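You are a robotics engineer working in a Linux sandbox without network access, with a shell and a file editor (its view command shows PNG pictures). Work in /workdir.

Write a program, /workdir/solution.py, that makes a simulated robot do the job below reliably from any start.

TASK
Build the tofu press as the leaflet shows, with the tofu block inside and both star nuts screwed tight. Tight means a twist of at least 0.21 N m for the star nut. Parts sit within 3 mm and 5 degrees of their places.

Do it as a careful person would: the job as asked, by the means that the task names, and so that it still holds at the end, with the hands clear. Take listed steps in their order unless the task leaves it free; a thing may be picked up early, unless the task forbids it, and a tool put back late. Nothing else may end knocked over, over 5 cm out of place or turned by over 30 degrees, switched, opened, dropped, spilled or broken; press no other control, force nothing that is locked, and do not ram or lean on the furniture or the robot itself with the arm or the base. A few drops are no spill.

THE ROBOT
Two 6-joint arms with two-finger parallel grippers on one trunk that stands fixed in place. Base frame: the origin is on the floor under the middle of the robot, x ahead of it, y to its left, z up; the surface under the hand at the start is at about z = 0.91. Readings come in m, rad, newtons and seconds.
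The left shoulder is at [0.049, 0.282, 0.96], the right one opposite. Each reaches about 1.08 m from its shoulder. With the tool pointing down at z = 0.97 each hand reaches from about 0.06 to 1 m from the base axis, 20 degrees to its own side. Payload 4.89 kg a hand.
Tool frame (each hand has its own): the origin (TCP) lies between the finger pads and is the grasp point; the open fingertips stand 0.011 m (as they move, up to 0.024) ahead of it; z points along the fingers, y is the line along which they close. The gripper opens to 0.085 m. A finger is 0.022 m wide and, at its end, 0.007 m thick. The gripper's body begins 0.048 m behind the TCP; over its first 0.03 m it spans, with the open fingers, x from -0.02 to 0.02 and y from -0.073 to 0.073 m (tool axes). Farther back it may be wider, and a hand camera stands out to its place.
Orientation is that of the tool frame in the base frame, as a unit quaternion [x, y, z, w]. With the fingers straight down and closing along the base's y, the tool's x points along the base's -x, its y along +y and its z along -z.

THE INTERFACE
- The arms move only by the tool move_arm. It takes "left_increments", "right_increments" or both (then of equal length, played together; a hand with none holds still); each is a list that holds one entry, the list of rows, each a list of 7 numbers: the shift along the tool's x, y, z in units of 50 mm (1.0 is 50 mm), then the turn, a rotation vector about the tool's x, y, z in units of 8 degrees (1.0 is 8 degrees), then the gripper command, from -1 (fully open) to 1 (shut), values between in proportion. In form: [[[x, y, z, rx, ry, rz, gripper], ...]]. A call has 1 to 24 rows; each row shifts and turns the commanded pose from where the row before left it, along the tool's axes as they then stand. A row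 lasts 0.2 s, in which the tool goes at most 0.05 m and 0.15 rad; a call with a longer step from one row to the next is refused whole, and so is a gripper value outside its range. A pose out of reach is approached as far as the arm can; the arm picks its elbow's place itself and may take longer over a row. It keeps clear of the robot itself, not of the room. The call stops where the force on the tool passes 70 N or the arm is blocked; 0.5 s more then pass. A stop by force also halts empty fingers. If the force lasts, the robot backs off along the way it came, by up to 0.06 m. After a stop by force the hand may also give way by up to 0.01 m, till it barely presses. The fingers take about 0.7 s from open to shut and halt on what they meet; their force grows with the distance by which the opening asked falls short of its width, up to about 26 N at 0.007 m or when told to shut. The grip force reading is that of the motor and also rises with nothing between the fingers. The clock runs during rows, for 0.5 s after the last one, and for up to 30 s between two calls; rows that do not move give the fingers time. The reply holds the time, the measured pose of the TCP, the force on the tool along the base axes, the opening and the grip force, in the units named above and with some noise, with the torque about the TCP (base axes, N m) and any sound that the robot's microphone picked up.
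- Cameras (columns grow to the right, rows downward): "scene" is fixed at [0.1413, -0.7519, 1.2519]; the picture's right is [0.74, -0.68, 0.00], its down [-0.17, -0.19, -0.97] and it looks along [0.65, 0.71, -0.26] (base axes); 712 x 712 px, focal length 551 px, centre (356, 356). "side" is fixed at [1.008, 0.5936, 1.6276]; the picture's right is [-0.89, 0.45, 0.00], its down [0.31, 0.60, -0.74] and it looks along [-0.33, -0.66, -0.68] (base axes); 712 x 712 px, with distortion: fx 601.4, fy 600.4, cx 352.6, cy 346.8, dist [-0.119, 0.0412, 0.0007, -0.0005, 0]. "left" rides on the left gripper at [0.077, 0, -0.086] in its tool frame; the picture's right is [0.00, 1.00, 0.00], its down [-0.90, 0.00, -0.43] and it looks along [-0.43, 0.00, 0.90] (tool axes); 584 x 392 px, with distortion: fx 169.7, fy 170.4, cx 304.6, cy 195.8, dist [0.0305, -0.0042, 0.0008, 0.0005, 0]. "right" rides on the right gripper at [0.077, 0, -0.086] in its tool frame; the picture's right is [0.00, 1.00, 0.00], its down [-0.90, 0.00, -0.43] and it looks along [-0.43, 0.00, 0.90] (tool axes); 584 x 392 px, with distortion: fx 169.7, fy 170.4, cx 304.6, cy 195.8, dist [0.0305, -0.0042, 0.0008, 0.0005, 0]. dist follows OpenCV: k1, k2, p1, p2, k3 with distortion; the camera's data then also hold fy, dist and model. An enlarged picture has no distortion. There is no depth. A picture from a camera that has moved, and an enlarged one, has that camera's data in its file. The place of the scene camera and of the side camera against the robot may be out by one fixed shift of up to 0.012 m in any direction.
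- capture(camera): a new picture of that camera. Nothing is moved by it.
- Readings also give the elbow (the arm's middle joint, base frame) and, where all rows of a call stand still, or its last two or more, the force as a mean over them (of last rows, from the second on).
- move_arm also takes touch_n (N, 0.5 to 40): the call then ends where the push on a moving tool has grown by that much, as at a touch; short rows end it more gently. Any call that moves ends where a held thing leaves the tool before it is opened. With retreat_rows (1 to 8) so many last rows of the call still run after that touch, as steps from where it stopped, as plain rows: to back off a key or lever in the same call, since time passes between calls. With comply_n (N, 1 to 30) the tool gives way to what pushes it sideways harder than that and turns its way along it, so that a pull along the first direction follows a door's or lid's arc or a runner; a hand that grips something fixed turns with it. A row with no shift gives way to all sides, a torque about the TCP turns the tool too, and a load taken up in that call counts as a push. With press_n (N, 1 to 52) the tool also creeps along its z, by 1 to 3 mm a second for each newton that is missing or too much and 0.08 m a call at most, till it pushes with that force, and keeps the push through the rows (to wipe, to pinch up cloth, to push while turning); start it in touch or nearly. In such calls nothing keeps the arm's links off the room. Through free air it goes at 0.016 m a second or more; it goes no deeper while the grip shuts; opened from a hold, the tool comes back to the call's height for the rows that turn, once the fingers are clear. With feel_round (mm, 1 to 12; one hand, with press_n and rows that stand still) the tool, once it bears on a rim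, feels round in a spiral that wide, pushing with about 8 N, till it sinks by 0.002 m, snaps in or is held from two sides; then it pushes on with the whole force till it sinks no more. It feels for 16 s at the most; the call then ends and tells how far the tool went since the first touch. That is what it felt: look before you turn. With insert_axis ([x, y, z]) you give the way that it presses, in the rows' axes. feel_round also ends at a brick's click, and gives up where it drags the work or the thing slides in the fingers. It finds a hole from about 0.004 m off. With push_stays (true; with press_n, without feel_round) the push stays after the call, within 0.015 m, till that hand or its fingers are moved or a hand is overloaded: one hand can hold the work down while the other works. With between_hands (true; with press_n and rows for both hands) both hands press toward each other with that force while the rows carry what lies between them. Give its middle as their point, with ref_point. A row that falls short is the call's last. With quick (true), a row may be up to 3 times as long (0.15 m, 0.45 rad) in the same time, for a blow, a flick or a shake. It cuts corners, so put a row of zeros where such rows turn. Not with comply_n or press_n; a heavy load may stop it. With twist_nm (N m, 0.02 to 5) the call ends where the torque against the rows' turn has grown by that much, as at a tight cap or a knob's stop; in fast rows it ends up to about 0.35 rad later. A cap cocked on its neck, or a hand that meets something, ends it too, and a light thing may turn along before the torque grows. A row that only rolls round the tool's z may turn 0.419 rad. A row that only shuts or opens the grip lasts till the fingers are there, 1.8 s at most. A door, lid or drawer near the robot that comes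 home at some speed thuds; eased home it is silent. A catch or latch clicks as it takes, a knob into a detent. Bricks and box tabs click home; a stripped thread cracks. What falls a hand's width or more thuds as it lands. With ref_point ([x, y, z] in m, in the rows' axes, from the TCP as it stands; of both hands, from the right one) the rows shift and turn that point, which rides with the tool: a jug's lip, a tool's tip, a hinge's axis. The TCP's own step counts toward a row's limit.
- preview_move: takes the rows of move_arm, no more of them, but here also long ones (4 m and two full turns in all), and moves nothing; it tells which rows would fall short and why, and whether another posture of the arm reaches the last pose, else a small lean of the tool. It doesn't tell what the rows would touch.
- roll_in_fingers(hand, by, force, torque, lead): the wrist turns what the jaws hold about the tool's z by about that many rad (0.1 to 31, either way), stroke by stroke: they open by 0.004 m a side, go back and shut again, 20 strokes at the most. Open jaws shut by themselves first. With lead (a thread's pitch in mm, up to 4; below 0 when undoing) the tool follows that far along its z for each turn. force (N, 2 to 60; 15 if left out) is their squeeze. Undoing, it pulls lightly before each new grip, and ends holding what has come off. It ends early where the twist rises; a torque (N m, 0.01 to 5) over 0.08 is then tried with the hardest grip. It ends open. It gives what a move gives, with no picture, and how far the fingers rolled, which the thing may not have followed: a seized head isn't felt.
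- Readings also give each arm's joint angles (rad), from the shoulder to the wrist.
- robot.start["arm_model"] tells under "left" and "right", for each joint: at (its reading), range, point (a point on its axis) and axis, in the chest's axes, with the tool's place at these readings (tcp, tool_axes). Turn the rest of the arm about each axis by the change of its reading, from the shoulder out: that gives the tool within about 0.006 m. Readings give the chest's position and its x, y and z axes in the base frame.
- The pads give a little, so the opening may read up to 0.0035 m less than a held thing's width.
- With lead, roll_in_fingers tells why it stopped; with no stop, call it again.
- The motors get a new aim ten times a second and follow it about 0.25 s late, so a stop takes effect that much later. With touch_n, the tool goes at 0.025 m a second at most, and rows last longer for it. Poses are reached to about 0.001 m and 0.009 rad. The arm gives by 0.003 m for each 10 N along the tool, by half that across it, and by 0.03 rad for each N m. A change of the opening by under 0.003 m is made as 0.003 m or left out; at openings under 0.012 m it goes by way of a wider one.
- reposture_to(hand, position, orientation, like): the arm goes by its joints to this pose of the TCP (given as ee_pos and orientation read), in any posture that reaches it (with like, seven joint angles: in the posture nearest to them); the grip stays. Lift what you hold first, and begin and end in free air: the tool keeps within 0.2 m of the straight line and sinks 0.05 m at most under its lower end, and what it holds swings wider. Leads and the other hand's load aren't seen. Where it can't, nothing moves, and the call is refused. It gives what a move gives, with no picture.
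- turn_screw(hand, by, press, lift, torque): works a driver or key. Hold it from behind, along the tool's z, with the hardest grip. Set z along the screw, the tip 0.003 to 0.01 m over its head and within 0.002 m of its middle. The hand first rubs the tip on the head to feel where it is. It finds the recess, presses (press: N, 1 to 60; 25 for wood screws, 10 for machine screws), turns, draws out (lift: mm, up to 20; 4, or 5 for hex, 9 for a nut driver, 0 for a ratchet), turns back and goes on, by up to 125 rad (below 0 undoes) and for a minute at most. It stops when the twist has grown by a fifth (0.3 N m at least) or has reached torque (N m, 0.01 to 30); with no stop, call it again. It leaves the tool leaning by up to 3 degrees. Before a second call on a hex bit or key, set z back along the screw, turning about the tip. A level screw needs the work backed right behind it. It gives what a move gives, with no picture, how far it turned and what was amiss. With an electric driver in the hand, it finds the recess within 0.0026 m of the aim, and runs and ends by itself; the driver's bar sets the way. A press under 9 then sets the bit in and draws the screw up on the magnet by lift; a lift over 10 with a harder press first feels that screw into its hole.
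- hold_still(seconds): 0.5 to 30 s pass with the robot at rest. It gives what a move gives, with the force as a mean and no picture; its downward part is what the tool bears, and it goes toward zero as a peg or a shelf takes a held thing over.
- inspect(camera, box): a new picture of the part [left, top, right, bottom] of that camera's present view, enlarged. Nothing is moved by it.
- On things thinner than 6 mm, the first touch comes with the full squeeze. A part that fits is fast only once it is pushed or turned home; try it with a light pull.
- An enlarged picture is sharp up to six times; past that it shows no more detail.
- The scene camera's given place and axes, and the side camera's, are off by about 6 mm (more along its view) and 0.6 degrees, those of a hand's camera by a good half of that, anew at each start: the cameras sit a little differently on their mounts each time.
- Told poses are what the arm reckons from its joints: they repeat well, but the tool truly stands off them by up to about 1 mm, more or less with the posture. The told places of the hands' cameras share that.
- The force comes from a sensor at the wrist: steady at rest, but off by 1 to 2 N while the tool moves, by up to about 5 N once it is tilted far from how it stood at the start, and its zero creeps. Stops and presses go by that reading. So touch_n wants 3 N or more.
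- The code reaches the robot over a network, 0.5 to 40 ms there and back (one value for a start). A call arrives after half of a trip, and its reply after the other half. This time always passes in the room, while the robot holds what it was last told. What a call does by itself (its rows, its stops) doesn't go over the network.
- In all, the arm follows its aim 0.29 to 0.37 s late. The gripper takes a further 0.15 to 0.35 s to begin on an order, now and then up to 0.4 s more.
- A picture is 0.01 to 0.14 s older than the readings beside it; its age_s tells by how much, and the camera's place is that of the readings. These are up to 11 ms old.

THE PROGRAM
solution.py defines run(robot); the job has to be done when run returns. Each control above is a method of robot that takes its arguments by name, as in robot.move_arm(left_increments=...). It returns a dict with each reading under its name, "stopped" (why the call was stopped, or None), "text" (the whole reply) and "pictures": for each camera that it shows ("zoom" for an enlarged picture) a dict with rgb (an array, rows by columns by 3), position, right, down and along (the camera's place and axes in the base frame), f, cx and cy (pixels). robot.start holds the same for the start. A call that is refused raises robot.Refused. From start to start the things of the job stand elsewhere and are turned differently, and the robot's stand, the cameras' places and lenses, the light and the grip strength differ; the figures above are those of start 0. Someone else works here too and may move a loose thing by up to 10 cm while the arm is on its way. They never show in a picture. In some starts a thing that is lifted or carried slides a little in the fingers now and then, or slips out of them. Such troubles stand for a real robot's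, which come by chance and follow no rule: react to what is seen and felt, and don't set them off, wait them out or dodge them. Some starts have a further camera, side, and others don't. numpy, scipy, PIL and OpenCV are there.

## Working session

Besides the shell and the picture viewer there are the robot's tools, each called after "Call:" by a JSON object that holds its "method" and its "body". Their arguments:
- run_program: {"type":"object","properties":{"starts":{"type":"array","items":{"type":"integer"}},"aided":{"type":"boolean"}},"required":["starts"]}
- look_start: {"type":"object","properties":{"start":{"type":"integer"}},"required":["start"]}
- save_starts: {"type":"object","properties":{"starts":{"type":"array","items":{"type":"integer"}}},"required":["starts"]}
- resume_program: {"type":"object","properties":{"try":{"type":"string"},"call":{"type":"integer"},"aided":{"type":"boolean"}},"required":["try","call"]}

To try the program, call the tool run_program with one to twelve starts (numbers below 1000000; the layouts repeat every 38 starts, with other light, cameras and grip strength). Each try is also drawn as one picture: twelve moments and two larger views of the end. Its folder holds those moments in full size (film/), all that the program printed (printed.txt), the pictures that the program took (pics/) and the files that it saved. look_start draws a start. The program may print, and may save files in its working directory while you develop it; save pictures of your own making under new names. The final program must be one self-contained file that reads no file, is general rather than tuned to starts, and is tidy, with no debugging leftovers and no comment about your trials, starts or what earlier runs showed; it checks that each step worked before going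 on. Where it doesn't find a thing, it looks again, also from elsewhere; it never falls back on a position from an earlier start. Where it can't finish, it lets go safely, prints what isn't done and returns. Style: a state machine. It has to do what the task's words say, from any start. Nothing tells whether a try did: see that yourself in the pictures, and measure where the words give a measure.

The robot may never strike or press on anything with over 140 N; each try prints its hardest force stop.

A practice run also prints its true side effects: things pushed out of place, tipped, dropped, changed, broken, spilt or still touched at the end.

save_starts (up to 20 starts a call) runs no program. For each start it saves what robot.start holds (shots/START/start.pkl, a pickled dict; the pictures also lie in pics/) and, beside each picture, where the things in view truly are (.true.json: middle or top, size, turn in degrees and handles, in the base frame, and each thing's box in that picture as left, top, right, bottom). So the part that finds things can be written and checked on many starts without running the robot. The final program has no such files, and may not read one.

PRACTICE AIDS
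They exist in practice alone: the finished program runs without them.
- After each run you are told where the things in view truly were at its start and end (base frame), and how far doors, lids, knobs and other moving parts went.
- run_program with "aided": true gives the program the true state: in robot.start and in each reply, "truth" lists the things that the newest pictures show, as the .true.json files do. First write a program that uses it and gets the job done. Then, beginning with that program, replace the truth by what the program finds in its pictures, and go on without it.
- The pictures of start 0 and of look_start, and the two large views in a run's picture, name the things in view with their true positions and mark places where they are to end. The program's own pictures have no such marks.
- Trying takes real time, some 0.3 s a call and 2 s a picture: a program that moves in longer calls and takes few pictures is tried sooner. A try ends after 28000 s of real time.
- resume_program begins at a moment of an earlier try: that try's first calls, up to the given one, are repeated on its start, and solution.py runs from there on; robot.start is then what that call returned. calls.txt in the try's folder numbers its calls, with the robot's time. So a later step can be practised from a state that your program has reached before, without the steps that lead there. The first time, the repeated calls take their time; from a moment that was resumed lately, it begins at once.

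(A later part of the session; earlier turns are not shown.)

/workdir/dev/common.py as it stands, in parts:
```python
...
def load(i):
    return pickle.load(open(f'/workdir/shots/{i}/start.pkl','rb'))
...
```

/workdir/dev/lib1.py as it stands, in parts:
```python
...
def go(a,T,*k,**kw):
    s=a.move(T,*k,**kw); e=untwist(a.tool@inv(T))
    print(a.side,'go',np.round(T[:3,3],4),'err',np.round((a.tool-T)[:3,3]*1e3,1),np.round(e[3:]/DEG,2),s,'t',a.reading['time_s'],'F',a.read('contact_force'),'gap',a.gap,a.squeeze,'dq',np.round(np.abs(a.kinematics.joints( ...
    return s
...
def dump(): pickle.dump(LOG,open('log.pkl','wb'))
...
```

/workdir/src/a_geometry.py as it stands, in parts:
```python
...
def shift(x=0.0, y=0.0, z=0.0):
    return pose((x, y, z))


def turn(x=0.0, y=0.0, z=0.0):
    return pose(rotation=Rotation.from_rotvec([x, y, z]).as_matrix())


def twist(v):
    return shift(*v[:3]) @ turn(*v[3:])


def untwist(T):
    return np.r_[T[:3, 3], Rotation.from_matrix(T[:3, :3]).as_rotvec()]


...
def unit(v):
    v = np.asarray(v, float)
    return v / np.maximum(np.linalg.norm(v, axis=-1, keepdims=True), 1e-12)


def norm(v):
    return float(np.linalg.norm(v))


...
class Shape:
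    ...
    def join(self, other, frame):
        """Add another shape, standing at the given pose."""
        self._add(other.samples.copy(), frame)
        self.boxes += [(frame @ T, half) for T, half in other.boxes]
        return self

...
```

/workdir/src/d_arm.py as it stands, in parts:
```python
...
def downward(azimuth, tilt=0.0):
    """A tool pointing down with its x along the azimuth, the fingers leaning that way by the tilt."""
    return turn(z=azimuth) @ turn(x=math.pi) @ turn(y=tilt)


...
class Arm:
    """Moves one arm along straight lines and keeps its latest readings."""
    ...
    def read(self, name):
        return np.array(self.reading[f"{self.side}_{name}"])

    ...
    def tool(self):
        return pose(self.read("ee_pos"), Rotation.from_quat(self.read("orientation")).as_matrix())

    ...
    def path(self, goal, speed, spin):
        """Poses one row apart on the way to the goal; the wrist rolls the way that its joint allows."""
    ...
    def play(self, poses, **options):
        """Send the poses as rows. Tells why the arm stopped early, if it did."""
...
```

Call:
{"method": "run_program", "body": {"starts": [14], "aided": true}}

```text
start 14: the program ran to its end; ended at 92 s after 90 calls; force stops 0; side effects: none; picture: runs/018_start14/film.png
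truly, at the start (base frame, m): press base middle [0.772, -0.039, 0.967], turned -127.0 degrees; long mould board middle [0.952, 0.182, 0.943], turned -116.0 degrees; short mould board middle [0.872, 0.221, 0.94], turned -116.0 degrees; long mould board middle [0.991, 0.163, 0.943], turned -116.0 degrees; short mould board middle [0.912, 0.201, 0.94], turned -116.0 degrees; drain grid middle [0.579, -0.266, 0.914], turned 1.0 degrees; tofu block middle [0.569, -0.095, 0.931], turned -135.0 degrees; pressing lid middle [0.662, -0.171, 0.926], turned -30.0 degrees; press bar middle [0.701, 0.083, 0.917], turned 47.0 degrees; star nut middle [0.466, -0.167, 0.921], turned -106.0 degrees; star nut middle [0.459, -0.245, 0.921], turned -23.0 degrees; tofu dish middle [0.569, -0.095, 0.915], turned -135.0 degrees
truly, at the end (base frame, m): press base middle [0.772, -0.039, 0.967], turned -127.0 degrees; long mould board middle [0.917, 0.165, 0.943], turned -130.0 degrees; short mould board middle [0.848, 0.221, 0.94], turned -132.0 degrees; long mould board middle [0.951, 0.137, 0.943], turned -130.0 degrees; short mould board middle [0.883, 0.193, 0.94], turned -131.0 degrees; drain grid middle [0.579, -0.266, 0.914], turned 1.0 degrees; tofu block middle [0.569, -0.095, 0.931], turned -135.0 degrees; pressing lid middle [0.662, -0.171, 0.926], turned -30.0 degrees; press bar middle [0.701, 0.083, 0.917], turned 47.0 degrees; star nut middle [0.466, -0.167, 0.921], turned -106.0 degrees; star nut middle [0.459, -0.245, 0.921], turned -23.0 degrees; board rack middle [0.9, 0.179, 0.916], turned -131.0 degrees; lid middle [1.14, 0.15, 1.093], turned -135.0 degrees; soy sauce bottle middle [1.14, 0.15, 1.004], turned -135.0 degrees; kitchen scale tare button middle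 [0.954, -0.028, 0.929], slid to -0.0 (shut 0.0, open 0.002); kitchen scale middle [1.054, -0.049, 0.919], turned -135.0 degrees
truly, parts that move: kitchen scale tare button slides from 0 (shut) to 2 (open) mm: -0 at the start, -0 to -0 on the way, -0 at the end
.    0.  ]]
left go [0.8683 0.2135 1.1   ] err [ 0.3  0.1 -0.2] [-0.11 -0.04  0.01] None t 64.3 F [ 0.2  0.  -1.2] gap 0.0853 0.0 dq 0.004 slack 0.021
left go [0.8683 0.2135 0.966 ] err [-0.3 -0.2 -0.2] [-0.05 -0.14 -0.  ] None t 69.8 F [-0.2  0.  -1.2] gap 0.026 0.0 dq 0.001 slack 0.072
   fine [ 0.6 -0.6 -0.2]
   TRUTH short mould board [0.873 0.221 0.94 ] -116.0 0 [0.915, 0.965] {}
   TRUTH short mould board [0.912 0.201 0.94 ] -116.0 0 [0.915, 0.965] {}
   TRUTH long mould board [0.952 0.182 0.943] -116.0 0 [0.915, 0.971] {}
   TRUTH long mould board [0.991 0.163 0.943] -116.0 0 [0.915, 0.971] {}
left go [0.8603 0.2135 0.966 ] err [ 0.4 -0.3  0.2] [ 0.01 -0.23 -0.01] None t 76.5 F [ 1.8  1.3 -0.8] gap 0.01 35.1 dq 0.003 slack 0.079
[1.95 0.87 0.56] [0.01 0.   0.04]
left go [0.8523 0.2135 0.966 ] err [ 0.4 -0.6 -0. ] [-0.09 -0.29 -0.03] None t 79.2 F [ 1.9 -0.1 -1.1] gap 0.01 34.5 dq 0.003 slack 0.086
[ 1.98 -0.42 -0.31] [0.   0.07 0.08]
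left go [0.8443 0.2135 0.966 ] err [-0.3 -0.3 -0.2] [-0.05 -0.14 -0.  ] None t 81.8 F [ 0.9  0.5 -0.8] gap 0.01 35.0 dq 0.002 slack 0.094
[ 0.59 -0.43  0.21] [0.02 0.03 0.02]
   TRUTH short mould board [0.848 0.221 0.94 ] -116.0 0 [0.915, 0.965] {}
   TRUTH short mould board [0.889 0.203 0.94 ] -116.0 0 [0.915, 0.965] {}
   TRUTH long mould board [0.929 0.184 0.943] -116.0 0 [0.915, 0.971] {}
   TRUTH long mould board [0.969 0.165 0.943] -116.0 0 [0.915, 0.971] {}
left go [0.8433 0.2141 0.966 ] err [0.6 0.  0.1] [ 0.02 -0.24  0.22] None t 84.7 F [ 0.7  0.8 -0.5] gap 0.01 35.1 dq 0.001 slack 0.107
[0.68 0.31 0.2 ] [-0.03  0.02  0.17]
left go [0.8424 0.2148 0.966 ] err [ 0.4 -0.3  0.5] [-0.08 -0.12  0.31] None t 87.6 F [ 0.2  1.2 -0.8] gap 0.01 35.2 dq 0.002 slack 0.119
[ 0.33  0.9  -0.07] [ 0.08 -0.19  0.08]
   TRUTH short mould board [0.848 0.221 0.94 ] -131.0 0 [0.915, 0.965] {}
   TRUTH short mould board [0.883 0.193 0.94 ] -131.0 0 [0.915, 0.965] {}
   TRUTH long mould board [0.917 0.165 0.943] -130.0 0 [0.915, 0.971] {}
   TRUTH long mould board [0.951 0.138 0.943] -130.0 0 [0.915, 0.971] {}
left go [0.8424 0.2148 1.15  ] err [ 0.  -0.5 -0.9] [-0.13 -0.09 -0.21] None t 91.9 F [-0.4  0.3 -1.7] gap 0.026 0.1 dq 0.002 slack 0.042
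   TRUTH short mould board [0.848 0.221 0.94 ] -132.0 0 [0.915, 0.965] {}
   TRUTH short mould board [0.883 0.193 0.94 ] -131.0 0 [0.915, 0.965] {}
   TRUTH long mould board [0.917 0.165 0.943] -130.0 0 [0.915, 0.971] {}
   TRUTH long mould board [0.951 0.137 0.943] -130.0 0 [0.915, 0.971] {}
```

```bash
cd /workdir && head -32 runs/018_start14/printed.txt
```

```text
right go [ 0.36 -0.62  1.25] err [-0.4 -0.6 -0.1] [ 0.23 -0.    0.  ] None t 3.3 F [-0.7  0.8  0.4] gap 0.0853 0.0 dq 0.003 slack 0.235
left go [0.72 0.   1.1 ] err [-0.4  0.5 -0.3] [-0.23  0.05 -0.14] None t 8.0 F [-0.7  0.7 -1.4] gap 0.0853 0.1 dq 0.005 slack 0.075
x
[[ 0.7   0.6   0.6   0.6   0.6   0.6   0.6   0.6  -0.3  -0.3  -0.6  -0.6  -0.6  -0.6  -0.1  -0.2 ]
 [-0.4  -0.4  -0.4  -0.4  -0.4  -0.4  -0.4  -0.4   0.    0.   -0.9  -1.   -1.   -1.   -0.1  -0.1 ]
 [ 0.1   0.1   0.1   0.1   0.1   0.1   0.1   0.1   0.    0.1  -0.1  -0.2  -0.2  -0.2   0.    0.  ]
 [-0.01 -0.01 -0.01 -0.01 -0.01 -0.01 -0.01 -0.01 -0.01 -0.01 -0.01 -0.01 -0.01 -0.01 -0.01 -0.01]
 [-0.03 -0.03 -0.03 -0.03 -0.03 -0.03 -0.03 -0.03 -0.03 -0.03 -0.03 -0.03 -0.03 -0.03 -0.03 -0.03]
 [ 0.15  0.15  0.15  0.15  0.15  0.15  0.15  0.15  0.15  0.15  0.15  0.15  0.15  0.15  0.15  0.15]]
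y
[[ 0.   0.   0.5  0.5  0.5  0.1  0.   0.   0.9  0.4  0.5  0.5  0.5  0.5  0.5  1. ]
 [ 0.   0.   1.1  1.1  1.1  0.2  0.1  0.1 -0.2 -1.2 -1.2 -1.2 -1.2 -1.2 -1.2 -0.4]
 [ 0.   0.   0.2  0.2  0.2 -0.1 -0.1 -0.1  0.3  0.2  0.2  0.2  0.2  0.2  0.2  0. ]
 [ 0.   0.   0.   0.   0.   0.   0.   0.   0.   0.   0.   0.   0.   0.   0.   0. ]
 [ 0.   0.   0.   0.   0.   0.   0.   0.   0.   0.   0.   0.   0.   0.   0.   0. ]
 [ 0.   0.   0.   0.   0.   0.   0.   0.   0.   0.   0.   0.   0.   0.   0.   0. ]]
z
[[ 0.  -0.4 -0.4 -0.4 -0.4 -0.4 -0.4  0.   0.   0.   0.   0.   0.   0.  -0.2 -0.2]
 [ 0.   0.   0.   0.   0.   0.   0.   0.1  0.1  0.1  0.1  0.1  0.1  0.1  0.2  0.2]
 [ 0.1  1.1  1.1  1.1  1.1  1.1  1.1  0.2  0.3  0.3 -1.1 -1.  -1.1 -1.1  0.  -0.1]
 [ 0.   0.   0.   0.   0.   0.   0.   0.   0.   0.   0.   0.   0.   0.   0.   0. ]
 [ 0.   0.   0.   0.   0.   0.   0.   0.   0.   0.   0.   0.   0.   0.   0.   0. ]
 [ 0.   0.   0.   0.   0.   0.   0.   0.   0.   0.   0.   0.   0.   0.   0.   0. ]]
yaw
[[ 0.    0.    0.1   0.1   0.1   0.1   0.1   0.    0.    0.    0.    0.    0.    0.    0.    0.  ]
 [ 0.    0.   -0.1   0.    0.    0.    0.    0.    0.    0.    0.1   0.    0.    0.    0.    0.  ]
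 [ 0.    0.    0.2   0.    0.1   0.1   0.1  -0.1   0.1   0.   -0.1   0.1   0.    0.    0.2   0.  ]
 [ 0.    0.    0.03  0.03  0.03  0.03  0.03 -0.08  0.    0.   -0.03 -0.03 -0.03 -0.03  0.    0.  ]
 [ 0.    0.   -0.04 -0.04 -0.04 -0.04 -0.04 -0.03  0.    0.    0.04  0.04  0.04  0.04  0.    0.  ]
 [ 0.    0.    0.52  0.52  0.52  0.52  0.52 -0.13  0.    0.   -0.52 -0.52 -0.52 -0.52  0.    0.  ]]
left go [0.8683 0.2135 1.1   ] err [ 0.3  0.1 -0.2] [-0.11 -0.04  0.01] None t 64.3 F [ 0.2  0.  -1.2] gap 0.0853 0.0 dq 0.004 slack 0.021
left go [0.8683 0.2135 0.966 ] err [-0.3 -0.2 -0.2] [-0.05 -0.14 -0.  ] None t 69.8 F [-0.2  0.  -1.2] gap 0.026 0.0 dq 0.001 slack 0.072
```

```bash
cd /workdir && cat > solution.py <<'E'
import sys; sys.path.insert(0,'/workdir/dev')
from lib1 import *
def run(robot):
    L,R=Arm(robot,'left'),Arm(robot,'right')
    go(R,shift(.36,-.62,1.25)@downward(math.pi))
    rng=np.random.default_rng(1); data=[]
    def do(tag,v):
        A=L.aim.copy(); A=shift(*A[:3,3])@twist(np.array(v))@shift(*-A[:3,3])@A; L.play([A])
        data.append((tag,np.array(v),L.aim.copy(),L.tool.copy(),L.read('joint angles')))
    for T in (shift(.72,.0,1.10)@downward(45*DEG,25*DEG),shift(.62,.30,1.10)@downward(120*DEG,0)):
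        go(L,T); do('zero',np.zeros(6))
        for k in range(50): do('tiny',np.r_[unit(rng.normal(size=3))*.0004,0,0,0])
        for k in range(30): do('mid',np.r_[unit(rng.normal(size=3))*[.0015,.003,.008][k%3],0,0,0])
        for k in range(30): do('rtiny',np.r_[0,0,0,unit(rng.normal(size=3))*.2*DEG])
        for k in range(24): do('rmid',np.r_[0,0,0,unit(rng.normal(size=3))*[.8,1.6,4][k%3]*DEG])
    pickle.dump(data,open('data.pkl','wb'))
E
```

```text
(no output)
```

Call:
{"method": "run_program", "body": {"starts": [14]}}

```text
start 14: the program ran to its end; ended at 241 s after 273 calls; force stops 0; side effects: none; picture: runs/019_start14/film.png
truly, at the start (base frame, m): press base middle [0.772, -0.039, 0.967], turned -127.0 degrees; long mould board middle [0.952, 0.182, 0.943], turned -116.0 degrees; short mould board middle [0.872, 0.221, 0.94], turned -116.0 degrees; long mould board middle [0.991, 0.163, 0.943], turned -116.0 degrees; short mould board middle [0.912, 0.201, 0.94], turned -116.0 degrees; drain grid middle [0.579, -0.266, 0.914], turned 1.0 degrees; tofu block middle [0.569, -0.095, 0.931], turned -135.0 degrees; pressing lid middle [0.662, -0.171, 0.926], turned -30.0 degrees; press bar middle [0.701, 0.083, 0.917], turned 47.0 degrees; star nut middle [0.466, -0.167, 0.921], turned -106.0 degrees; star nut middle [0.459, -0.245, 0.921], turned -23.0 degrees; tofu dish middle [0.569, -0.095, 0.915], turned -135.0 degrees
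truly, at the end (base frame, m): press base middle [0.772, -0.039, 0.967], turned -127.0 degrees; long mould board middle [0.952, 0.182, 0.943], turned -116.0 degrees; short mould board middle [0.872, 0.221, 0.94], turned -116.0 degrees; long mould board middle [0.991, 0.163, 0.943], turned -116.0 degrees; short mould board middle [0.912, 0.201, 0.94], turned -116.0 degrees; drain grid middle [0.579, -0.266, 0.914], turned 1.0 degrees; tofu block middle [0.569, -0.095, 0.931], turned -135.0 degrees; pressing lid middle [0.662, -0.171, 0.926], turned -30.0 degrees; press bar middle [0.701, 0.083, 0.917], turned 47.0 degrees; star nut middle [0.466, -0.167, 0.921], turned -106.0 degrees; star nut middle [0.459, -0.245, 0.921], turned -23.0 degrees; board rack middle [0.932, 0.192, 0.916], turned -116.0 degrees; tofu dish middle [0.569, -0.095, 0.915], turned -135.0 degrees
truly, parts that move: kitchen scale tare button slides from 0 (shut) to 2 (open) mm: -0 at the start, -0 to -0 on the way, -0 at the end
right go [ 0.36 -0.62  1.25] err [-0.2 -0.4 -0.7] [ 0.23 -0.    0.  ] None t 3.3 F [-0.2  0.3  0.6] gap 0.0853 0.0 dq 0.003 slack 0.235
left go [0.72 0.   1.1 ] err [ 0.2  0.4 -0.3] [ 0.14  0.05 -0.04] None t 8.0 F [-0.6  1.2 -1.1] gap 0.0853 0.1 dq 0.001 slack 0.075
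left go [0.62 0.3  1.1 ] err [-0.1  0.4  0. ] [-0.21 -0.14 -0.1 ] None t 126.0 F [ 0.5 -0.4 -0.6] gap 0.0853 0.0 dq 0.001 slack 0.222
```

```bash
cd /workdir && cat > dev/q.py <<'E'
import sys; sys.path[:0]=['/workdir/src','/workdir/dev']
from lib1 import *
D=pickle.load(open('runs/019_start14/data.pkl','rb'))
for i,(tag,v,A,T,q) in enumerate(D[:135]):
    if i==0: continue
    j=(T-D[i-1][3])[:3,3]*1e3; r=untwist(T@inv(D[i-1][3]))[3:]/DEG
    e=(A-T)[:3,3]*1e3; er=untwist(A@inv(T))[3:]/DEG
    eb=(A-D[i-1][3])[:3,3]*1e3; erb=untwist(A@inv(D[i-1][3]))[3:]/DEG
    if tag in('tiny','mid'):
        if norm(j)>.3: print(i,tag,'want',np.round(eb,1),f'{norm(eb):.2f}','jump',np.round(j,1),f'{norm(j):.2f}','left',np.round(e,1),f'{norm(e):.2f}')
        else: print(i,f'    none {norm(eb):.2f}')
    elif norm(r)>.12: print(i,tag,'want',np.round(erb,2),f'{norm(erb):.2f}','jump',np.round(r,2),f'{norm(r):.2f}','left',np.round(er,2),f'{norm(er):.2f}',np.round(e,1))
E
python3 dev/q.py | awk '/none/{printf "%s ", $3; next}{print ""; printf "%s  ", $0}'
```

```text
0.21 0.34 
3 tiny want [-0.4  0.4  0.4] 0.73 jump [-0.9  0.5  0. ] 1.03 left [ 0.5 -0.1  0.4] 0.64  1.02 0.58 0.76 0.48 0.59 0.53 
10 tiny want [-0.4  0.   0.7] 0.78 jump [-0.7  0.4  1. ] 1.28 left [ 0.3 -0.4 -0.3] 0.59  0.95 
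12 tiny want [ 0.9 -0.4 -0.1] 1.02 jump [ 1.  -0.7 -0.2] 1.24 left [-0.1  0.3  0.1] 0.30  0.29 0.48 
15 tiny want [-0.1 -0.9 -0.1] 0.88 jump [-0.3 -0.8  0.1] 0.86 left [ 0.2 -0.1 -0.2] 0.27  0.63 
17 tiny want [ 0.5  0.3 -0.4] 0.66 jump [ 0.3  1.  -0.1] 1.05 left [ 0.2 -0.7 -0.3] 0.79  
18 tiny want [-0.1 -0.5 -0.4] 0.64 jump [-0.2  0.  -0.8] 0.82 left [ 0.1 -0.5  0.4] 0.63  1.01 
20 tiny want [ 0.3 -1.1  0.6] 1.32 jump [-0.2 -0.9  0.2] 0.94 left [ 0.5 -0.2  0.4] 0.70  0.56 0.19 0.47 
24 tiny want [ 0.3  0.5 -0.5] 0.76 jump [0.4 0.9 0. ] 0.98 left [-0.1 -0.4 -0.5] 0.64  0.56 
26 tiny want [-0.2 -0.2 -0.7] 0.78 jump [ 0.  -0.1 -1.2] 1.20 left [-0.2 -0.1  0.5] 0.51  
27 tiny want [-0.2 -0.3  0.8] 0.90 jump [0.1 0.2 1.1] 1.12 left [-0.3 -0.5 -0.3] 0.67  
28 tiny want [-0.3 -0.8 -0.5] 1.03 jump [-0.4 -0.9 -0.9] 1.33 left [0.1 0.1 0.4] 0.40  
29 tiny want [0.4 0.3 0.2] 0.51 jump [0.1 0.3 0.2] 0.37 left [ 0.3 -0.  -0. ] 0.29  0.47 
31 tiny want [0.7 0.5 0.2] 0.84 jump [ 0.4  0.9 -0.2] 1.00 left [ 0.3 -0.4  0.4] 0.67  0.36 0.50 0.50 0.47 0.53 
37 tiny want [ 0.7 -0.4 -0.3] 0.88 jump [ 0.8 -0.3  0.3] 0.91 left [-0.1 -0.1 -0.6] 0.58  0.27 0.52 0.60 0.97 
42 tiny want [ 0.4 -0.3 -0.7] 0.90 jump [ 0.1  0.  -1.3] 1.30 left [ 0.3 -0.3  0.6] 0.75  0.42 0.77 
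45 tiny want [-0.5 -0.1  0.5] 0.75 jump [-0.8  0.4  0. ] 0.89 left [ 0.3 -0.5  0.5] 0.79  0.68 
47 tiny want [ 0.  -0.9 -0.1] 0.94 jump [-0.6 -0.9  0.2] 1.10 left [ 0.6 -0.  -0.3] 0.66  
48 tiny want [ 1.  -0.  -0.3] 1.05 jump [ 0.8 -0.3 -0.2] 0.88 left [ 0.2  0.3 -0.1] 0.34  0.54 
50 tiny want [ 0.6  0.1 -0.5] 0.80 jump [ 0.1 -0.1 -0.8] 0.81 left [0.5 0.2 0.3] 0.65  
51 mid want [ 1.4 -0.4 -0.8] 1.63 jump [ 0.8 -0.5 -1.2] 1.53 left [0.6 0.1 0.4] 0.74  
52 mid want [-0.8 -0.5  3. ] 3.17 jump [-1.3 -0.3  3.5] 3.75 left [ 0.5 -0.2 -0.5] 0.71  
53 mid want [-3.4  0.3 -7.5] 8.22 jump [-3.2  0.6 -7.7] 8.36 left [-0.2 -0.3  0.2] 0.41  
54 mid want [-0.2  1.2 -0.2] 1.18 jump [-0.7  1.6  0.3] 1.77 left [ 0.5 -0.4 -0.5] 0.82  
55 mid want [-1.4  0.3  1.7] 2.24 jump [-1.5  0.7  2. ] 2.60 left [ 0.1 -0.4 -0.3] 0.53  
56 mid want [2.6 7.1 0.5] 7.59 jump [2.2 6.9 0.1] 7.24 left [0.4 0.2 0.4] 0.61  
57 mid want [-1.1 -0.1  0.2] 1.08 jump [-1.2 -0.3 -0.1] 1.24 left [0.1 0.2 0.3] 0.41  
58 mid want [ 1.7 -0.2  2.8] 3.33 jump [1.4 0.4 2.4] 2.81 left [ 0.3 -0.6  0.4] 0.83  
59 mid want [-6.5  2.8 -1.9] 7.35 jump [-6.8  3.3 -2.4] 7.93 left [ 0.3 -0.5  0.5] 0.77  
60 mid want [-0.7 -0.   1.5] 1.68 jump [-1.   0.4  1.2] 1.61 left [ 0.3 -0.4  0.3] 0.63  
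61 mid want [ 1.7  0.  -2.3] 2.86 jump [ 1.4  0.5 -2.3] 2.74 left [ 0.3 -0.5  0. ] 0.56  
62 mid want [ 7.5  1.7 -2.8] 8.17 jump [ 7.2  2.  -2.9] 8.02 left [ 0.3 -0.3  0.1] 0.39  
63 mid want [-0.4 -0.2 -1.3] 1.34 jump [-0.1  0.  -1. ] 1.00 left [-0.3 -0.2 -0.3] 0.44  
64 mid want [ 0.1 -1.2  2.5] 2.82 jump [-0.6 -0.8  1.8] 2.06 left [ 0.7 -0.4  0.7] 1.09  
65 mid want [ 3.4 -8.   0.8] 8.70 jump [ 3.  -7.7  0.4] 8.27 left [ 0.4 -0.3  0.4] 0.63  
66 mid want [-0.9  0.6  0.6] 1.19 jump [-0.9  0.4  0.3] 1.03 left [0.  0.2 0.3] 0.32  
67 mid want [ 0.8 -1.3  2.8] 3.17 jump [ 0.2 -1.2  2.9] 3.14 left [ 0.6 -0.1 -0.1] 0.60  
68 mid want [ 7.6 -3.8  1.2] 8.53 jump [ 6.5 -3.5  1.5] 7.53 left [ 1.1 -0.3 -0.3] 1.15  
69 mid want [ 0.4 -0.3 -1.7] 1.72 jump [ 0.3 -0.1 -1.6] 1.63 left [ 0.1 -0.2 -0.1] 0.22  
70 mid want [ 2.7 -1.6 -0.5] 3.16 jump [ 2.8 -1.4 -0.9] 3.26 left [-0.1 -0.2  0.4] 0.47  
71 mid want [ 4.6 -6.2 -1.8] 7.96 jump [ 4.2 -5.7 -1.6] 7.26 left [ 0.4 -0.5 -0.2] 0.71  
72 mid want [-0.3 -0.7 -1.6] 1.73 jump [-0.1  0.1 -1.7] 1.71 left [-0.2 -0.8  0.1] 0.82  
73 mid want [-2.4 -1.8 -1.6] 3.40 jump [-1.8 -1.5 -1.3] 2.68 left [-0.6 -0.3 -0.3] 0.73  
74 mid want [-0.  -3.2  7.2] 7.87 jump [-0.6 -3.   6.9] 7.55 left [ 0.6 -0.2  0.3] 0.68  
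75 mid want [-0.1 -0.5 -1.1] 1.17 jump [-0.1 -0.1 -1.3] 1.31 left [ 0.  -0.4  0.2] 0.49  
76 mid want [-1.  -3.   1.3] 3.44 jump [-1.4 -2.7  1.2] 3.27 left [ 0.4 -0.3  0.1] 0.48  
77 mid want [-6.1 -4.5  2.1] 7.92 jump [-6.3 -4.3  2. ] 7.89 left [ 0.2 -0.2  0.1] 0.33  
78 mid want [ 0.5 -0.5 -1.3] 1.47 jump [ 0.5 -0.6 -2. ] 2.15 left [-0.   0.1  0.7] 0.71  
79 mid want [ 0.8  0.6 -2.1] 2.35 jump [ 0.5  1.  -2.1] 2.38 left [ 0.3 -0.4 -0. ] 0.51  
80 mid want [ 4.3 -4.1 -5.9] 8.36 jump [ 4.  -3.4 -6.1] 8.05 left [ 0.3 -0.7  0.2] 0.76  
83 rtiny want [-0.3   0.2   0.02] 0.36 jump [-0.39  0.35 -0.05] 0.52 left [ 0.09 -0.15  0.07] 0.19 [ 0.3 -0.8  0.2]  
85 rtiny want [ 0.28 -0.44  0.17] 0.55 jump [ 0.41 -0.34 -0.05] 0.54 left [-0.13 -0.1   0.23] 0.28 [ 0.4 -0.7  0.1]  
86 rtiny want [-0.23 -0.28  0.24] 0.43 jump [-0.2  -0.47  0.05] 0.51 left [-0.04  0.2   0.19] 0.28 [ 0.5 -0.7  0.2]  
91 rtiny want [ 0.06 -0.05 -0.41] 0.41 jump [-0.03  0.04 -0.52] 0.52 left [ 0.09 -0.09  0.12] 0.17 [ 0.5 -0.8  0.1]  
93 rtiny want [ 0.36 -0.14 -0.11] 0.41 jump [ 0.47 -0.2  -0.02] 0.51 left [-0.11  0.06 -0.09] 0.15 [ 0.6 -0.6  0.2]  
95 rtiny want [-0.05  0.3  -0.34] 0.46 jump [-0.03  0.04 -0.52] 0.52 left [-0.02  0.26  0.18] 0.32 [ 0.6 -0.7  0.1]  
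96 rtiny want [0.09 0.3  0.02] 0.32 jump [0.23 0.33 0.09] 0.41 left [-0.14 -0.03 -0.07] 0.16 [ 0.5 -0.6  0.3]  
101 rtiny want [-0.2   0.17 -0.4 ] 0.48 jump [ 0.07  0.09 -0.5 ] 0.51 left [-0.28  0.09  0.1 ] 0.31 [ 0.6 -0.7 -0. ]  
102 rtiny want [-0.46  0.13  0.03] 0.48 jump [-0.47  0.2   0.02] 0.51 left [ 0.01 -0.07  0.01] 0.08 [ 0.5 -0.9 -0.1]  
106 rtiny want [ 0.18 -0.46  0.14] 0.51 jump [ 0.12 -0.61  0.01] 0.62 left [0.06 0.15 0.13] 0.21 [ 0.6 -0.7 -0.1]  
108 rtiny want [-0.21  0.13  0.06] 0.25 jump [-0.4   0.11 -0.09] 0.43 left [0.2  0.02 0.15] 0.25 [ 0.6 -0.9 -0.1]  
111 rmid want [ 0.87 -0.22  0.5 ] 1.03 jump [ 0.76 -0.23  0.4 ] 0.89 left [0.11 0.02 0.1 ] 0.15 [-0.1 -0.1  0.2]  
112 rmid want [-1.33  0.71  0.07] 1.51 jump [-1.25  0.64 -0.09] 1.40 left [-0.08  0.07  0.15] 0.19 [-0.2 -0.3 -0.1]  
113 rmid want [ 0.61  2.34 -3.07] 3.90 jump [ 0.57  2.24 -3.2 ] 3.95 left [0.04 0.09 0.13] 0.16 [ 0.  -0.8  0.1]  
114 rmid want [ 0.21 -0.6   0.5 ] 0.81 jump [ 0.29 -0.66  0.36] 0.81 left [-0.09  0.06  0.14] 0.17 [ 0.1 -0.9 -0. ]  
115 rmid want [-1.57 -0.49  0.37] 1.68 jump [-1.37 -0.39  0.06] 1.42 left [-0.2  -0.1   0.31] 0.38 [ 0.2 -0.8  0.2]  
116 rmid want [ 2.24  0.2  -2.85] 3.63 jump [ 2.14  0.25 -2.88] 3.59 left [ 0.1  -0.06  0.03] 0.12 [ 0.7 -0.1 -0.1]  
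117 rmid want [-0.33  0.62  0.02] 0.70 jump [-0.24  0.68 -0.02] 0.72 left [-0.09 -0.06  0.04] 0.11 [ 0.2 -1.3 -0.2]  
118 rmid want [-1.49  0.64  0.38] 1.66 jump [-1.32  0.72  0.45] 1.57 left [-0.17 -0.08 -0.07] 0.20 [ 0.3 -0.8 -0.1]  
119 rmid want [ 2.63 -1.16  2.58] 3.87 jump [ 2.5  -1.41  2.34] 3.70 left [0.12 0.25 0.25] 0.37 [ 0.1 -0.3 -0.4]  
120 rmid want [-0.53  0.6  -0.05] 0.80 jump [-0.48  0.33 -0.06] 0.58 left [-0.05  0.27  0.01] 0.28 [ 0.  -0.5 -0.3]  
121 rmid want [ 0.71  1.41 -0.82] 1.78 jump [ 0.82  1.38 -0.92] 1.85 left [-0.1   0.03  0.11] 0.15 [ 0.  -0.5  0.3]  
122 rmid want [-0.27  0.15  4.1 ] 4.11 jump [-0.01 -0.05  3.84] 3.85 left [-0.27  0.2   0.25] 0.42 [ 0.7 -0.9  0.2]  
123 rmid want [ 0.11 -0.46  0.5 ] 0.69 jump [ 0.12 -0.53  0.49] 0.73 left [-0.    0.07  0.01] 0.07 [ 0.   0.  -0.1]  
124 rmid want [ 0.42  1.28 -0.95] 1.64 jump [ 0.41  1.03 -0.92] 1.44 left [ 0.01  0.25 -0.03] 0.25 [ 0.  -0.1 -0.1]  
125 rmid want [-1.07  2.95 -2.77] 4.19 jump [-1.11  2.81 -2.99] 4.25 left [0.05 0.14 0.21] 0.26 [ 0.7 -0.8 -0.4]  
126 rmid want [-0.53  0.39  0.7 ] 0.96 jump [-0.55  0.23  0.56] 0.82 left [0.02 0.16 0.14] 0.21 [ 0.6 -0.7 -0.4]  
127 rmid want [-1.22  1.16  0.35] 1.71 jump [-1.12  1.17  0.41] 1.67 left [-0.1  -0.02 -0.06] 0.11 [ 0.5 -0.5 -0.2]  
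128 rmid want [ 3.25 -0.02  2.12] 3.89 jump [ 3.19 -0.05  1.98] 3.75 left [0.07 0.02 0.14] 0.16 [0.  0.  0.4]  
129 rmid want [-0.71 -0.13  0.06] 0.73 jump [-0.54 -0.21  0.02] 0.58 left [-0.17  0.08  0.04] 0.19 [ 0.  -0.1  0.6]  
130 rmid want [ 1.06  0.71 -0.77] 1.49 jump [ 0.87  0.65 -0.61] 1.24 left [ 0.19  0.06 -0.16] 0.26 [ 0.   0.1 -0. ]  
131 rmid want [ 2.83  3.04 -0.59] 4.19 jump [ 2.62  2.95 -0.67] 4.00 left [0.21 0.09 0.07] 0.24 [ 0.2 -0.9  0.1]  
132 rmid want [ 0.09 -0.   -0.71] 0.72 jump [ 0.08 -0.02 -0.48] 0.49 left [ 0.01  0.02 -0.24] 0.24 [ 0.1 -0.6  0.3]  
133 rmid want [ 0.34  0.43 -1.75] 1.83 jump [ 0.19  0.47 -1.63] 1.71 left [ 0.15 -0.05 -0.11] 0.19 [ 0.2 -0.6 -0. ]  
134 rmid want [ 1.94 -3.37 -1.44] 4.15 jump [ 1.97 -3.28 -1.61] 4.15 left [-0.04 -0.09  0.16] 0.19 [ 0.  -0.9  0.9]  
```

```bash
cd /workdir && cat > dev/q.py <<'E'
import sys; sys.path[:0]=['/workdir/src','/workdir/dev']
from lib1 import *
D=pickle.load(open('runs/019_start14/data.pkl','rb'))
for part in (D[:135],D[135:]):
    J=np.array([(part[i][3]-part[i-1][3])[:3,3]*1e3 for i in range(1,51)]); J=J[np.linalg.norm(J[:,:2],axis=1)>.6]
    az=np.angle(np.exp(4j*np.arctan2(J[:,1],J[:,0])).sum())/4
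    p=part[0][3][:3,3]; print('axis az',az/DEG,'radial',math.atan2(p[1]-.282,p[0]-.049)/DEG,'q0',part[0][4][0]/DEG)
    R=turn(z=az)[:3,:3]
    for tag,sl,s in(('mid',slice(0,3),1e3),('rmid',slice(3,6),1/DEG)):
        W=[];E=[]
        for i in range(1,len(part)):
            if part[i][0]!=tag: continue
            _,v,A,T,q=part[i]
            f=lambda T:np.r_[(A-T)[:3,3],untwist(A@inv(T))[3:]][sl]@R*s
            W.append(f(part[i-1][3])); E.append(f(T))
        W=np.array(W);E=np.array(E); u=1 if tag=='mid' else .52
        for k in range(3):
            o=np.argsort(np.abs(W[:,k])); m=np.median(E[o[-8:],k])
            print(tag,k,'offset %.2f'%m,' '.join(f'{(w-m)/u:.1f}:{(e-m)/u:.1f}' for w,e in zip(W[o,k],E[o,k])))
E
python3 dev/q.py
```

```text
axis az -24.371021195752697 radial -22.76643522707294 q0 29.908396905828972
mid 0 offset 0.45 -0.4:-0.3 -0.3:-0.3 -0.7:-0.6 -0.2:-0.0 -0.0:-0.3 0.0:-0.0 -1.0:0.1 -1.0:-0.2 0.1:0.4 -1.1:0.0 0.2:-0.5 -1.1:0.2 -1.4:-0.4 -1.5:-0.5 0.8:0.1 0.9:0.2 -1.9:-0.8 -1.9:-0.2 1.0:0.0 1.1:0.0 1.2:0.1 2.6:-0.5 -3.7:-0.5 -4.2:-0.2 5.2:0.1 5.6:-0.1 5.9:-0.0 6.3:0.1 -7.5:0.0 8.0:0.6
mid 1 offset -0.13 0.0:-0.0 0.3:0.3 -0.0:-0.2 0.3:0.5 -0.1:0.2 -0.2:-0.1 -0.2:-0.1 -0.2:0.3 -0.2:-0.2 -0.2:-0.2 -0.4:-0.2 0.6:-0.3 -0.4:0.4 -0.6:-0.7 0.9:-0.2 -0.7:0.1 -0.7:0.3 1.0:-0.1 1.1:-0.1 -1.0:0.0 -1.0:-0.2 -1.8:-0.3 -2.5:-0.4 -2.8:0.2 -3.0:0.0 -3.7:-0.2 4.8:-0.0 -5.7:0.0 -6.5:-0.0 7.7:0.5
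mid 2 offset 0.21 -0.4:-0.7 0.0:0.1 -0.7:0.2 0.3:0.2 0.4:0.1 -1.0:0.2 0.6:0.2 -1.3:0.0 1.0:-0.5 -1.5:-0.5 -1.5:0.5 1.1:-0.1 1.3:0.1 -1.8:-0.1 -1.8:-0.5 -1.9:-0.3 1.5:-0.5 -2.0:-0.4 -2.1:0.3 -2.3:-0.2 1.9:-0.1 -2.5:-0.2 2.3:0.5 2.6:-0.3 -3.0:-0.1 2.6:0.2 2.8:-0.7 -6.1:-0.0 7.0:0.1 -7.7:0.0
rmid 0 offset -0.00 0.1:-0.2 0.2:0.0 0.3:0.3 -0.3:-0.2 0.6:-0.1 -0.6:-0.6 -0.8:0.0 0.8:-0.2 -1.1:-0.1 -1.1:-0.4 -1.2:-0.1 1.3:0.3 -1.4:-0.3 1.7:0.2 -2.3:-0.3 2.5:0.3 -2.9:-0.2 -3.0:-0.1 -3.1:-0.2 3.8:0.2 -4.2:-0.0 5.5:0.0 5.7:0.1 6.1:0.0
rmid 1 offset 0.07 -0.1:0.4 -0.1:-0.0 -0.2:-0.4 -0.1:-0.1 0.0:-0.1 0.1:0.1 0.2:-0.0 0.5:0.3 -0.9:-0.0 -0.9:-0.1 0.7:-0.3 -1.0:-0.1 0.9:-0.1 0.9:-0.3 1.9:0.1 -2.3:-0.5 2.0:-0.2 2.4:-0.0 2.4:0.3 2.9:-0.2 4.2:0.1 -4.5:-0.3 4.4:0.0 7.4:0.2
rmid 2 offset 0.15 -0.3:-0.2 -0.4:-0.3 -0.2:-0.2 -0.2:0.0 0.4:-0.4 0.4:0.3 0.4:-0.4 0.7:-0.0 0.7:-0.1 0.7:-0.3 -1.4:-0.2 1.1:-0.0 -1.7:-0.7 -1.8:-0.6 -1.9:-0.1 -2.1:-0.3 -3.1:0.0 -3.7:-0.5 3.8:-0.0 4.7:0.2 -5.6:0.1 -5.8:-0.2 -6.2:-0.1 7.6:0.2
axis az -30.505792714444105 radial 1.8359675433222387 q0 -1.4896902673401402
mid 0 offset 0.40 -0.5:0.4 -0.5:0.1 -0.1:-0.3 -0.1:-0.0 -0.8:-0.7 -0.9:-0.5 0.1:-0.3 0.1:0.1 -1.0:0.3 0.3:0.4 -1.2:-0.1 -1.3:-0.4 -1.4:-0.3 0.7:-0.2 0.8:-0.1 0.9:0.2 -1.7:0.1 1.1:-0.1 1.1:0.3 1.2:0.0 1.5:0.5 1.7:-0.0 -2.7:-0.3 -3.5:-0.6 -3.5:-0.1 3.2:-0.0 3.7:0.4 -4.9:0.0 4.1:0.3 6.0:0.3
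mid 1 offset -0.94 0.9:0.0 0.9:-0.1 0.9:-0.1 0.9:0.0 0.8:-0.1 1.1:0.1 1.2:-0.1 1.3:0.4 1.4:0.3 0.4:-0.2 0.2:0.1 1.7:-0.4 1.8:-0.3 0.0:-0.2 0.0:0.1 -0.0:-0.1 -0.7:-0.5 2.6:0.3 -0.9:-0.1 -0.9:0.2 2.9:-0.1 -1.2:0.1 3.3:-0.2 -2.0:0.4 -2.1:0.2 4.3:0.2 4.9:-0.2 -5.7:-0.3 -6.5:-0.1 -7.3:0.1
mid 2 offset 0.66 -0.8:-0.1 -0.5:-0.3 -0.5:0.6 -0.9:-0.3 -1.0:-0.2 -0.1:-0.2 -0.1:0.1 -1.4:-0.4 -1.5:0.1 0.2:-0.6 -1.5:-0.3 -1.8:-0.0 0.5:-0.4 0.6:-0.5 -1.9:-0.1 0.6:-0.3 0.6:-0.3 -2.9:0.3 -3.1:0.4 -3.3:-0.3 2.1:-0.2 2.3:-0.1 2.4:0.0 -5.0:-0.0 -5.3:0.0 -5.7:0.0 -7.3:-0.0 -7.5:-0.7 6.3:0.4 7.7:-0.0
rmid 0 offset 0.01 -0.1:-0.2 0.1:0.1 -0.4:-0.4 0.5:0.4 -0.5:-0.6 0.5:-0.1 0.6:-0.2 -1.0:-0.2 1.2:0.0 1.5:0.5 -1.6:-0.6 1.7:-0.4 2.0:0.0 2.3:-0.4 -2.4:-0.1 -2.6:-0.0 2.6:-0.0 2.8:0.0 2.8:-0.1 3.6:0.4 4.1:-0.5 4.3:0.3 5.5:0.5 6.2:-0.1
rmid 1 offset 0.07 -0.3:-0.2 -0.3:-0.5 0.1:0.1 -0.5:-0.5 -0.5:-0.7 -0.6:0.2 -0.8:-0.0 -0.9:-0.5 0.7:-0.6 0.7:-0.4 -1.1:-0.3 -1.2:-0.4 -1.3:-0.4 -1.3:-0.2 1.3:0.3 -2.0:0.1 2.3:0.1 2.4:0.1 4.3:0.6 -5.4:-0.1 -5.7:0.3 -6.2:-0.2 -6.4:-0.4 -7.3:-0.1
rmid 2 offset -0.02 0.0:0.1 -0.3:0.6 0.4:0.3 0.4:0.4 -0.4:0.4 -0.5:0.4 -0.7:0.3 -0.8:0.1 1.1:0.1 -1.1:-0.1 -1.1:-0.1 -1.4:-0.3 -1.6:0.2 -1.6:0.3 -1.6:0.4 -1.8:0.1 -2.0:0.1 2.1:0.1 -2.1:-0.1 -2.4:-0.1 -4.2:0.2 -4.6:-0.3 6.2:0.1 7.0:-0.3
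```

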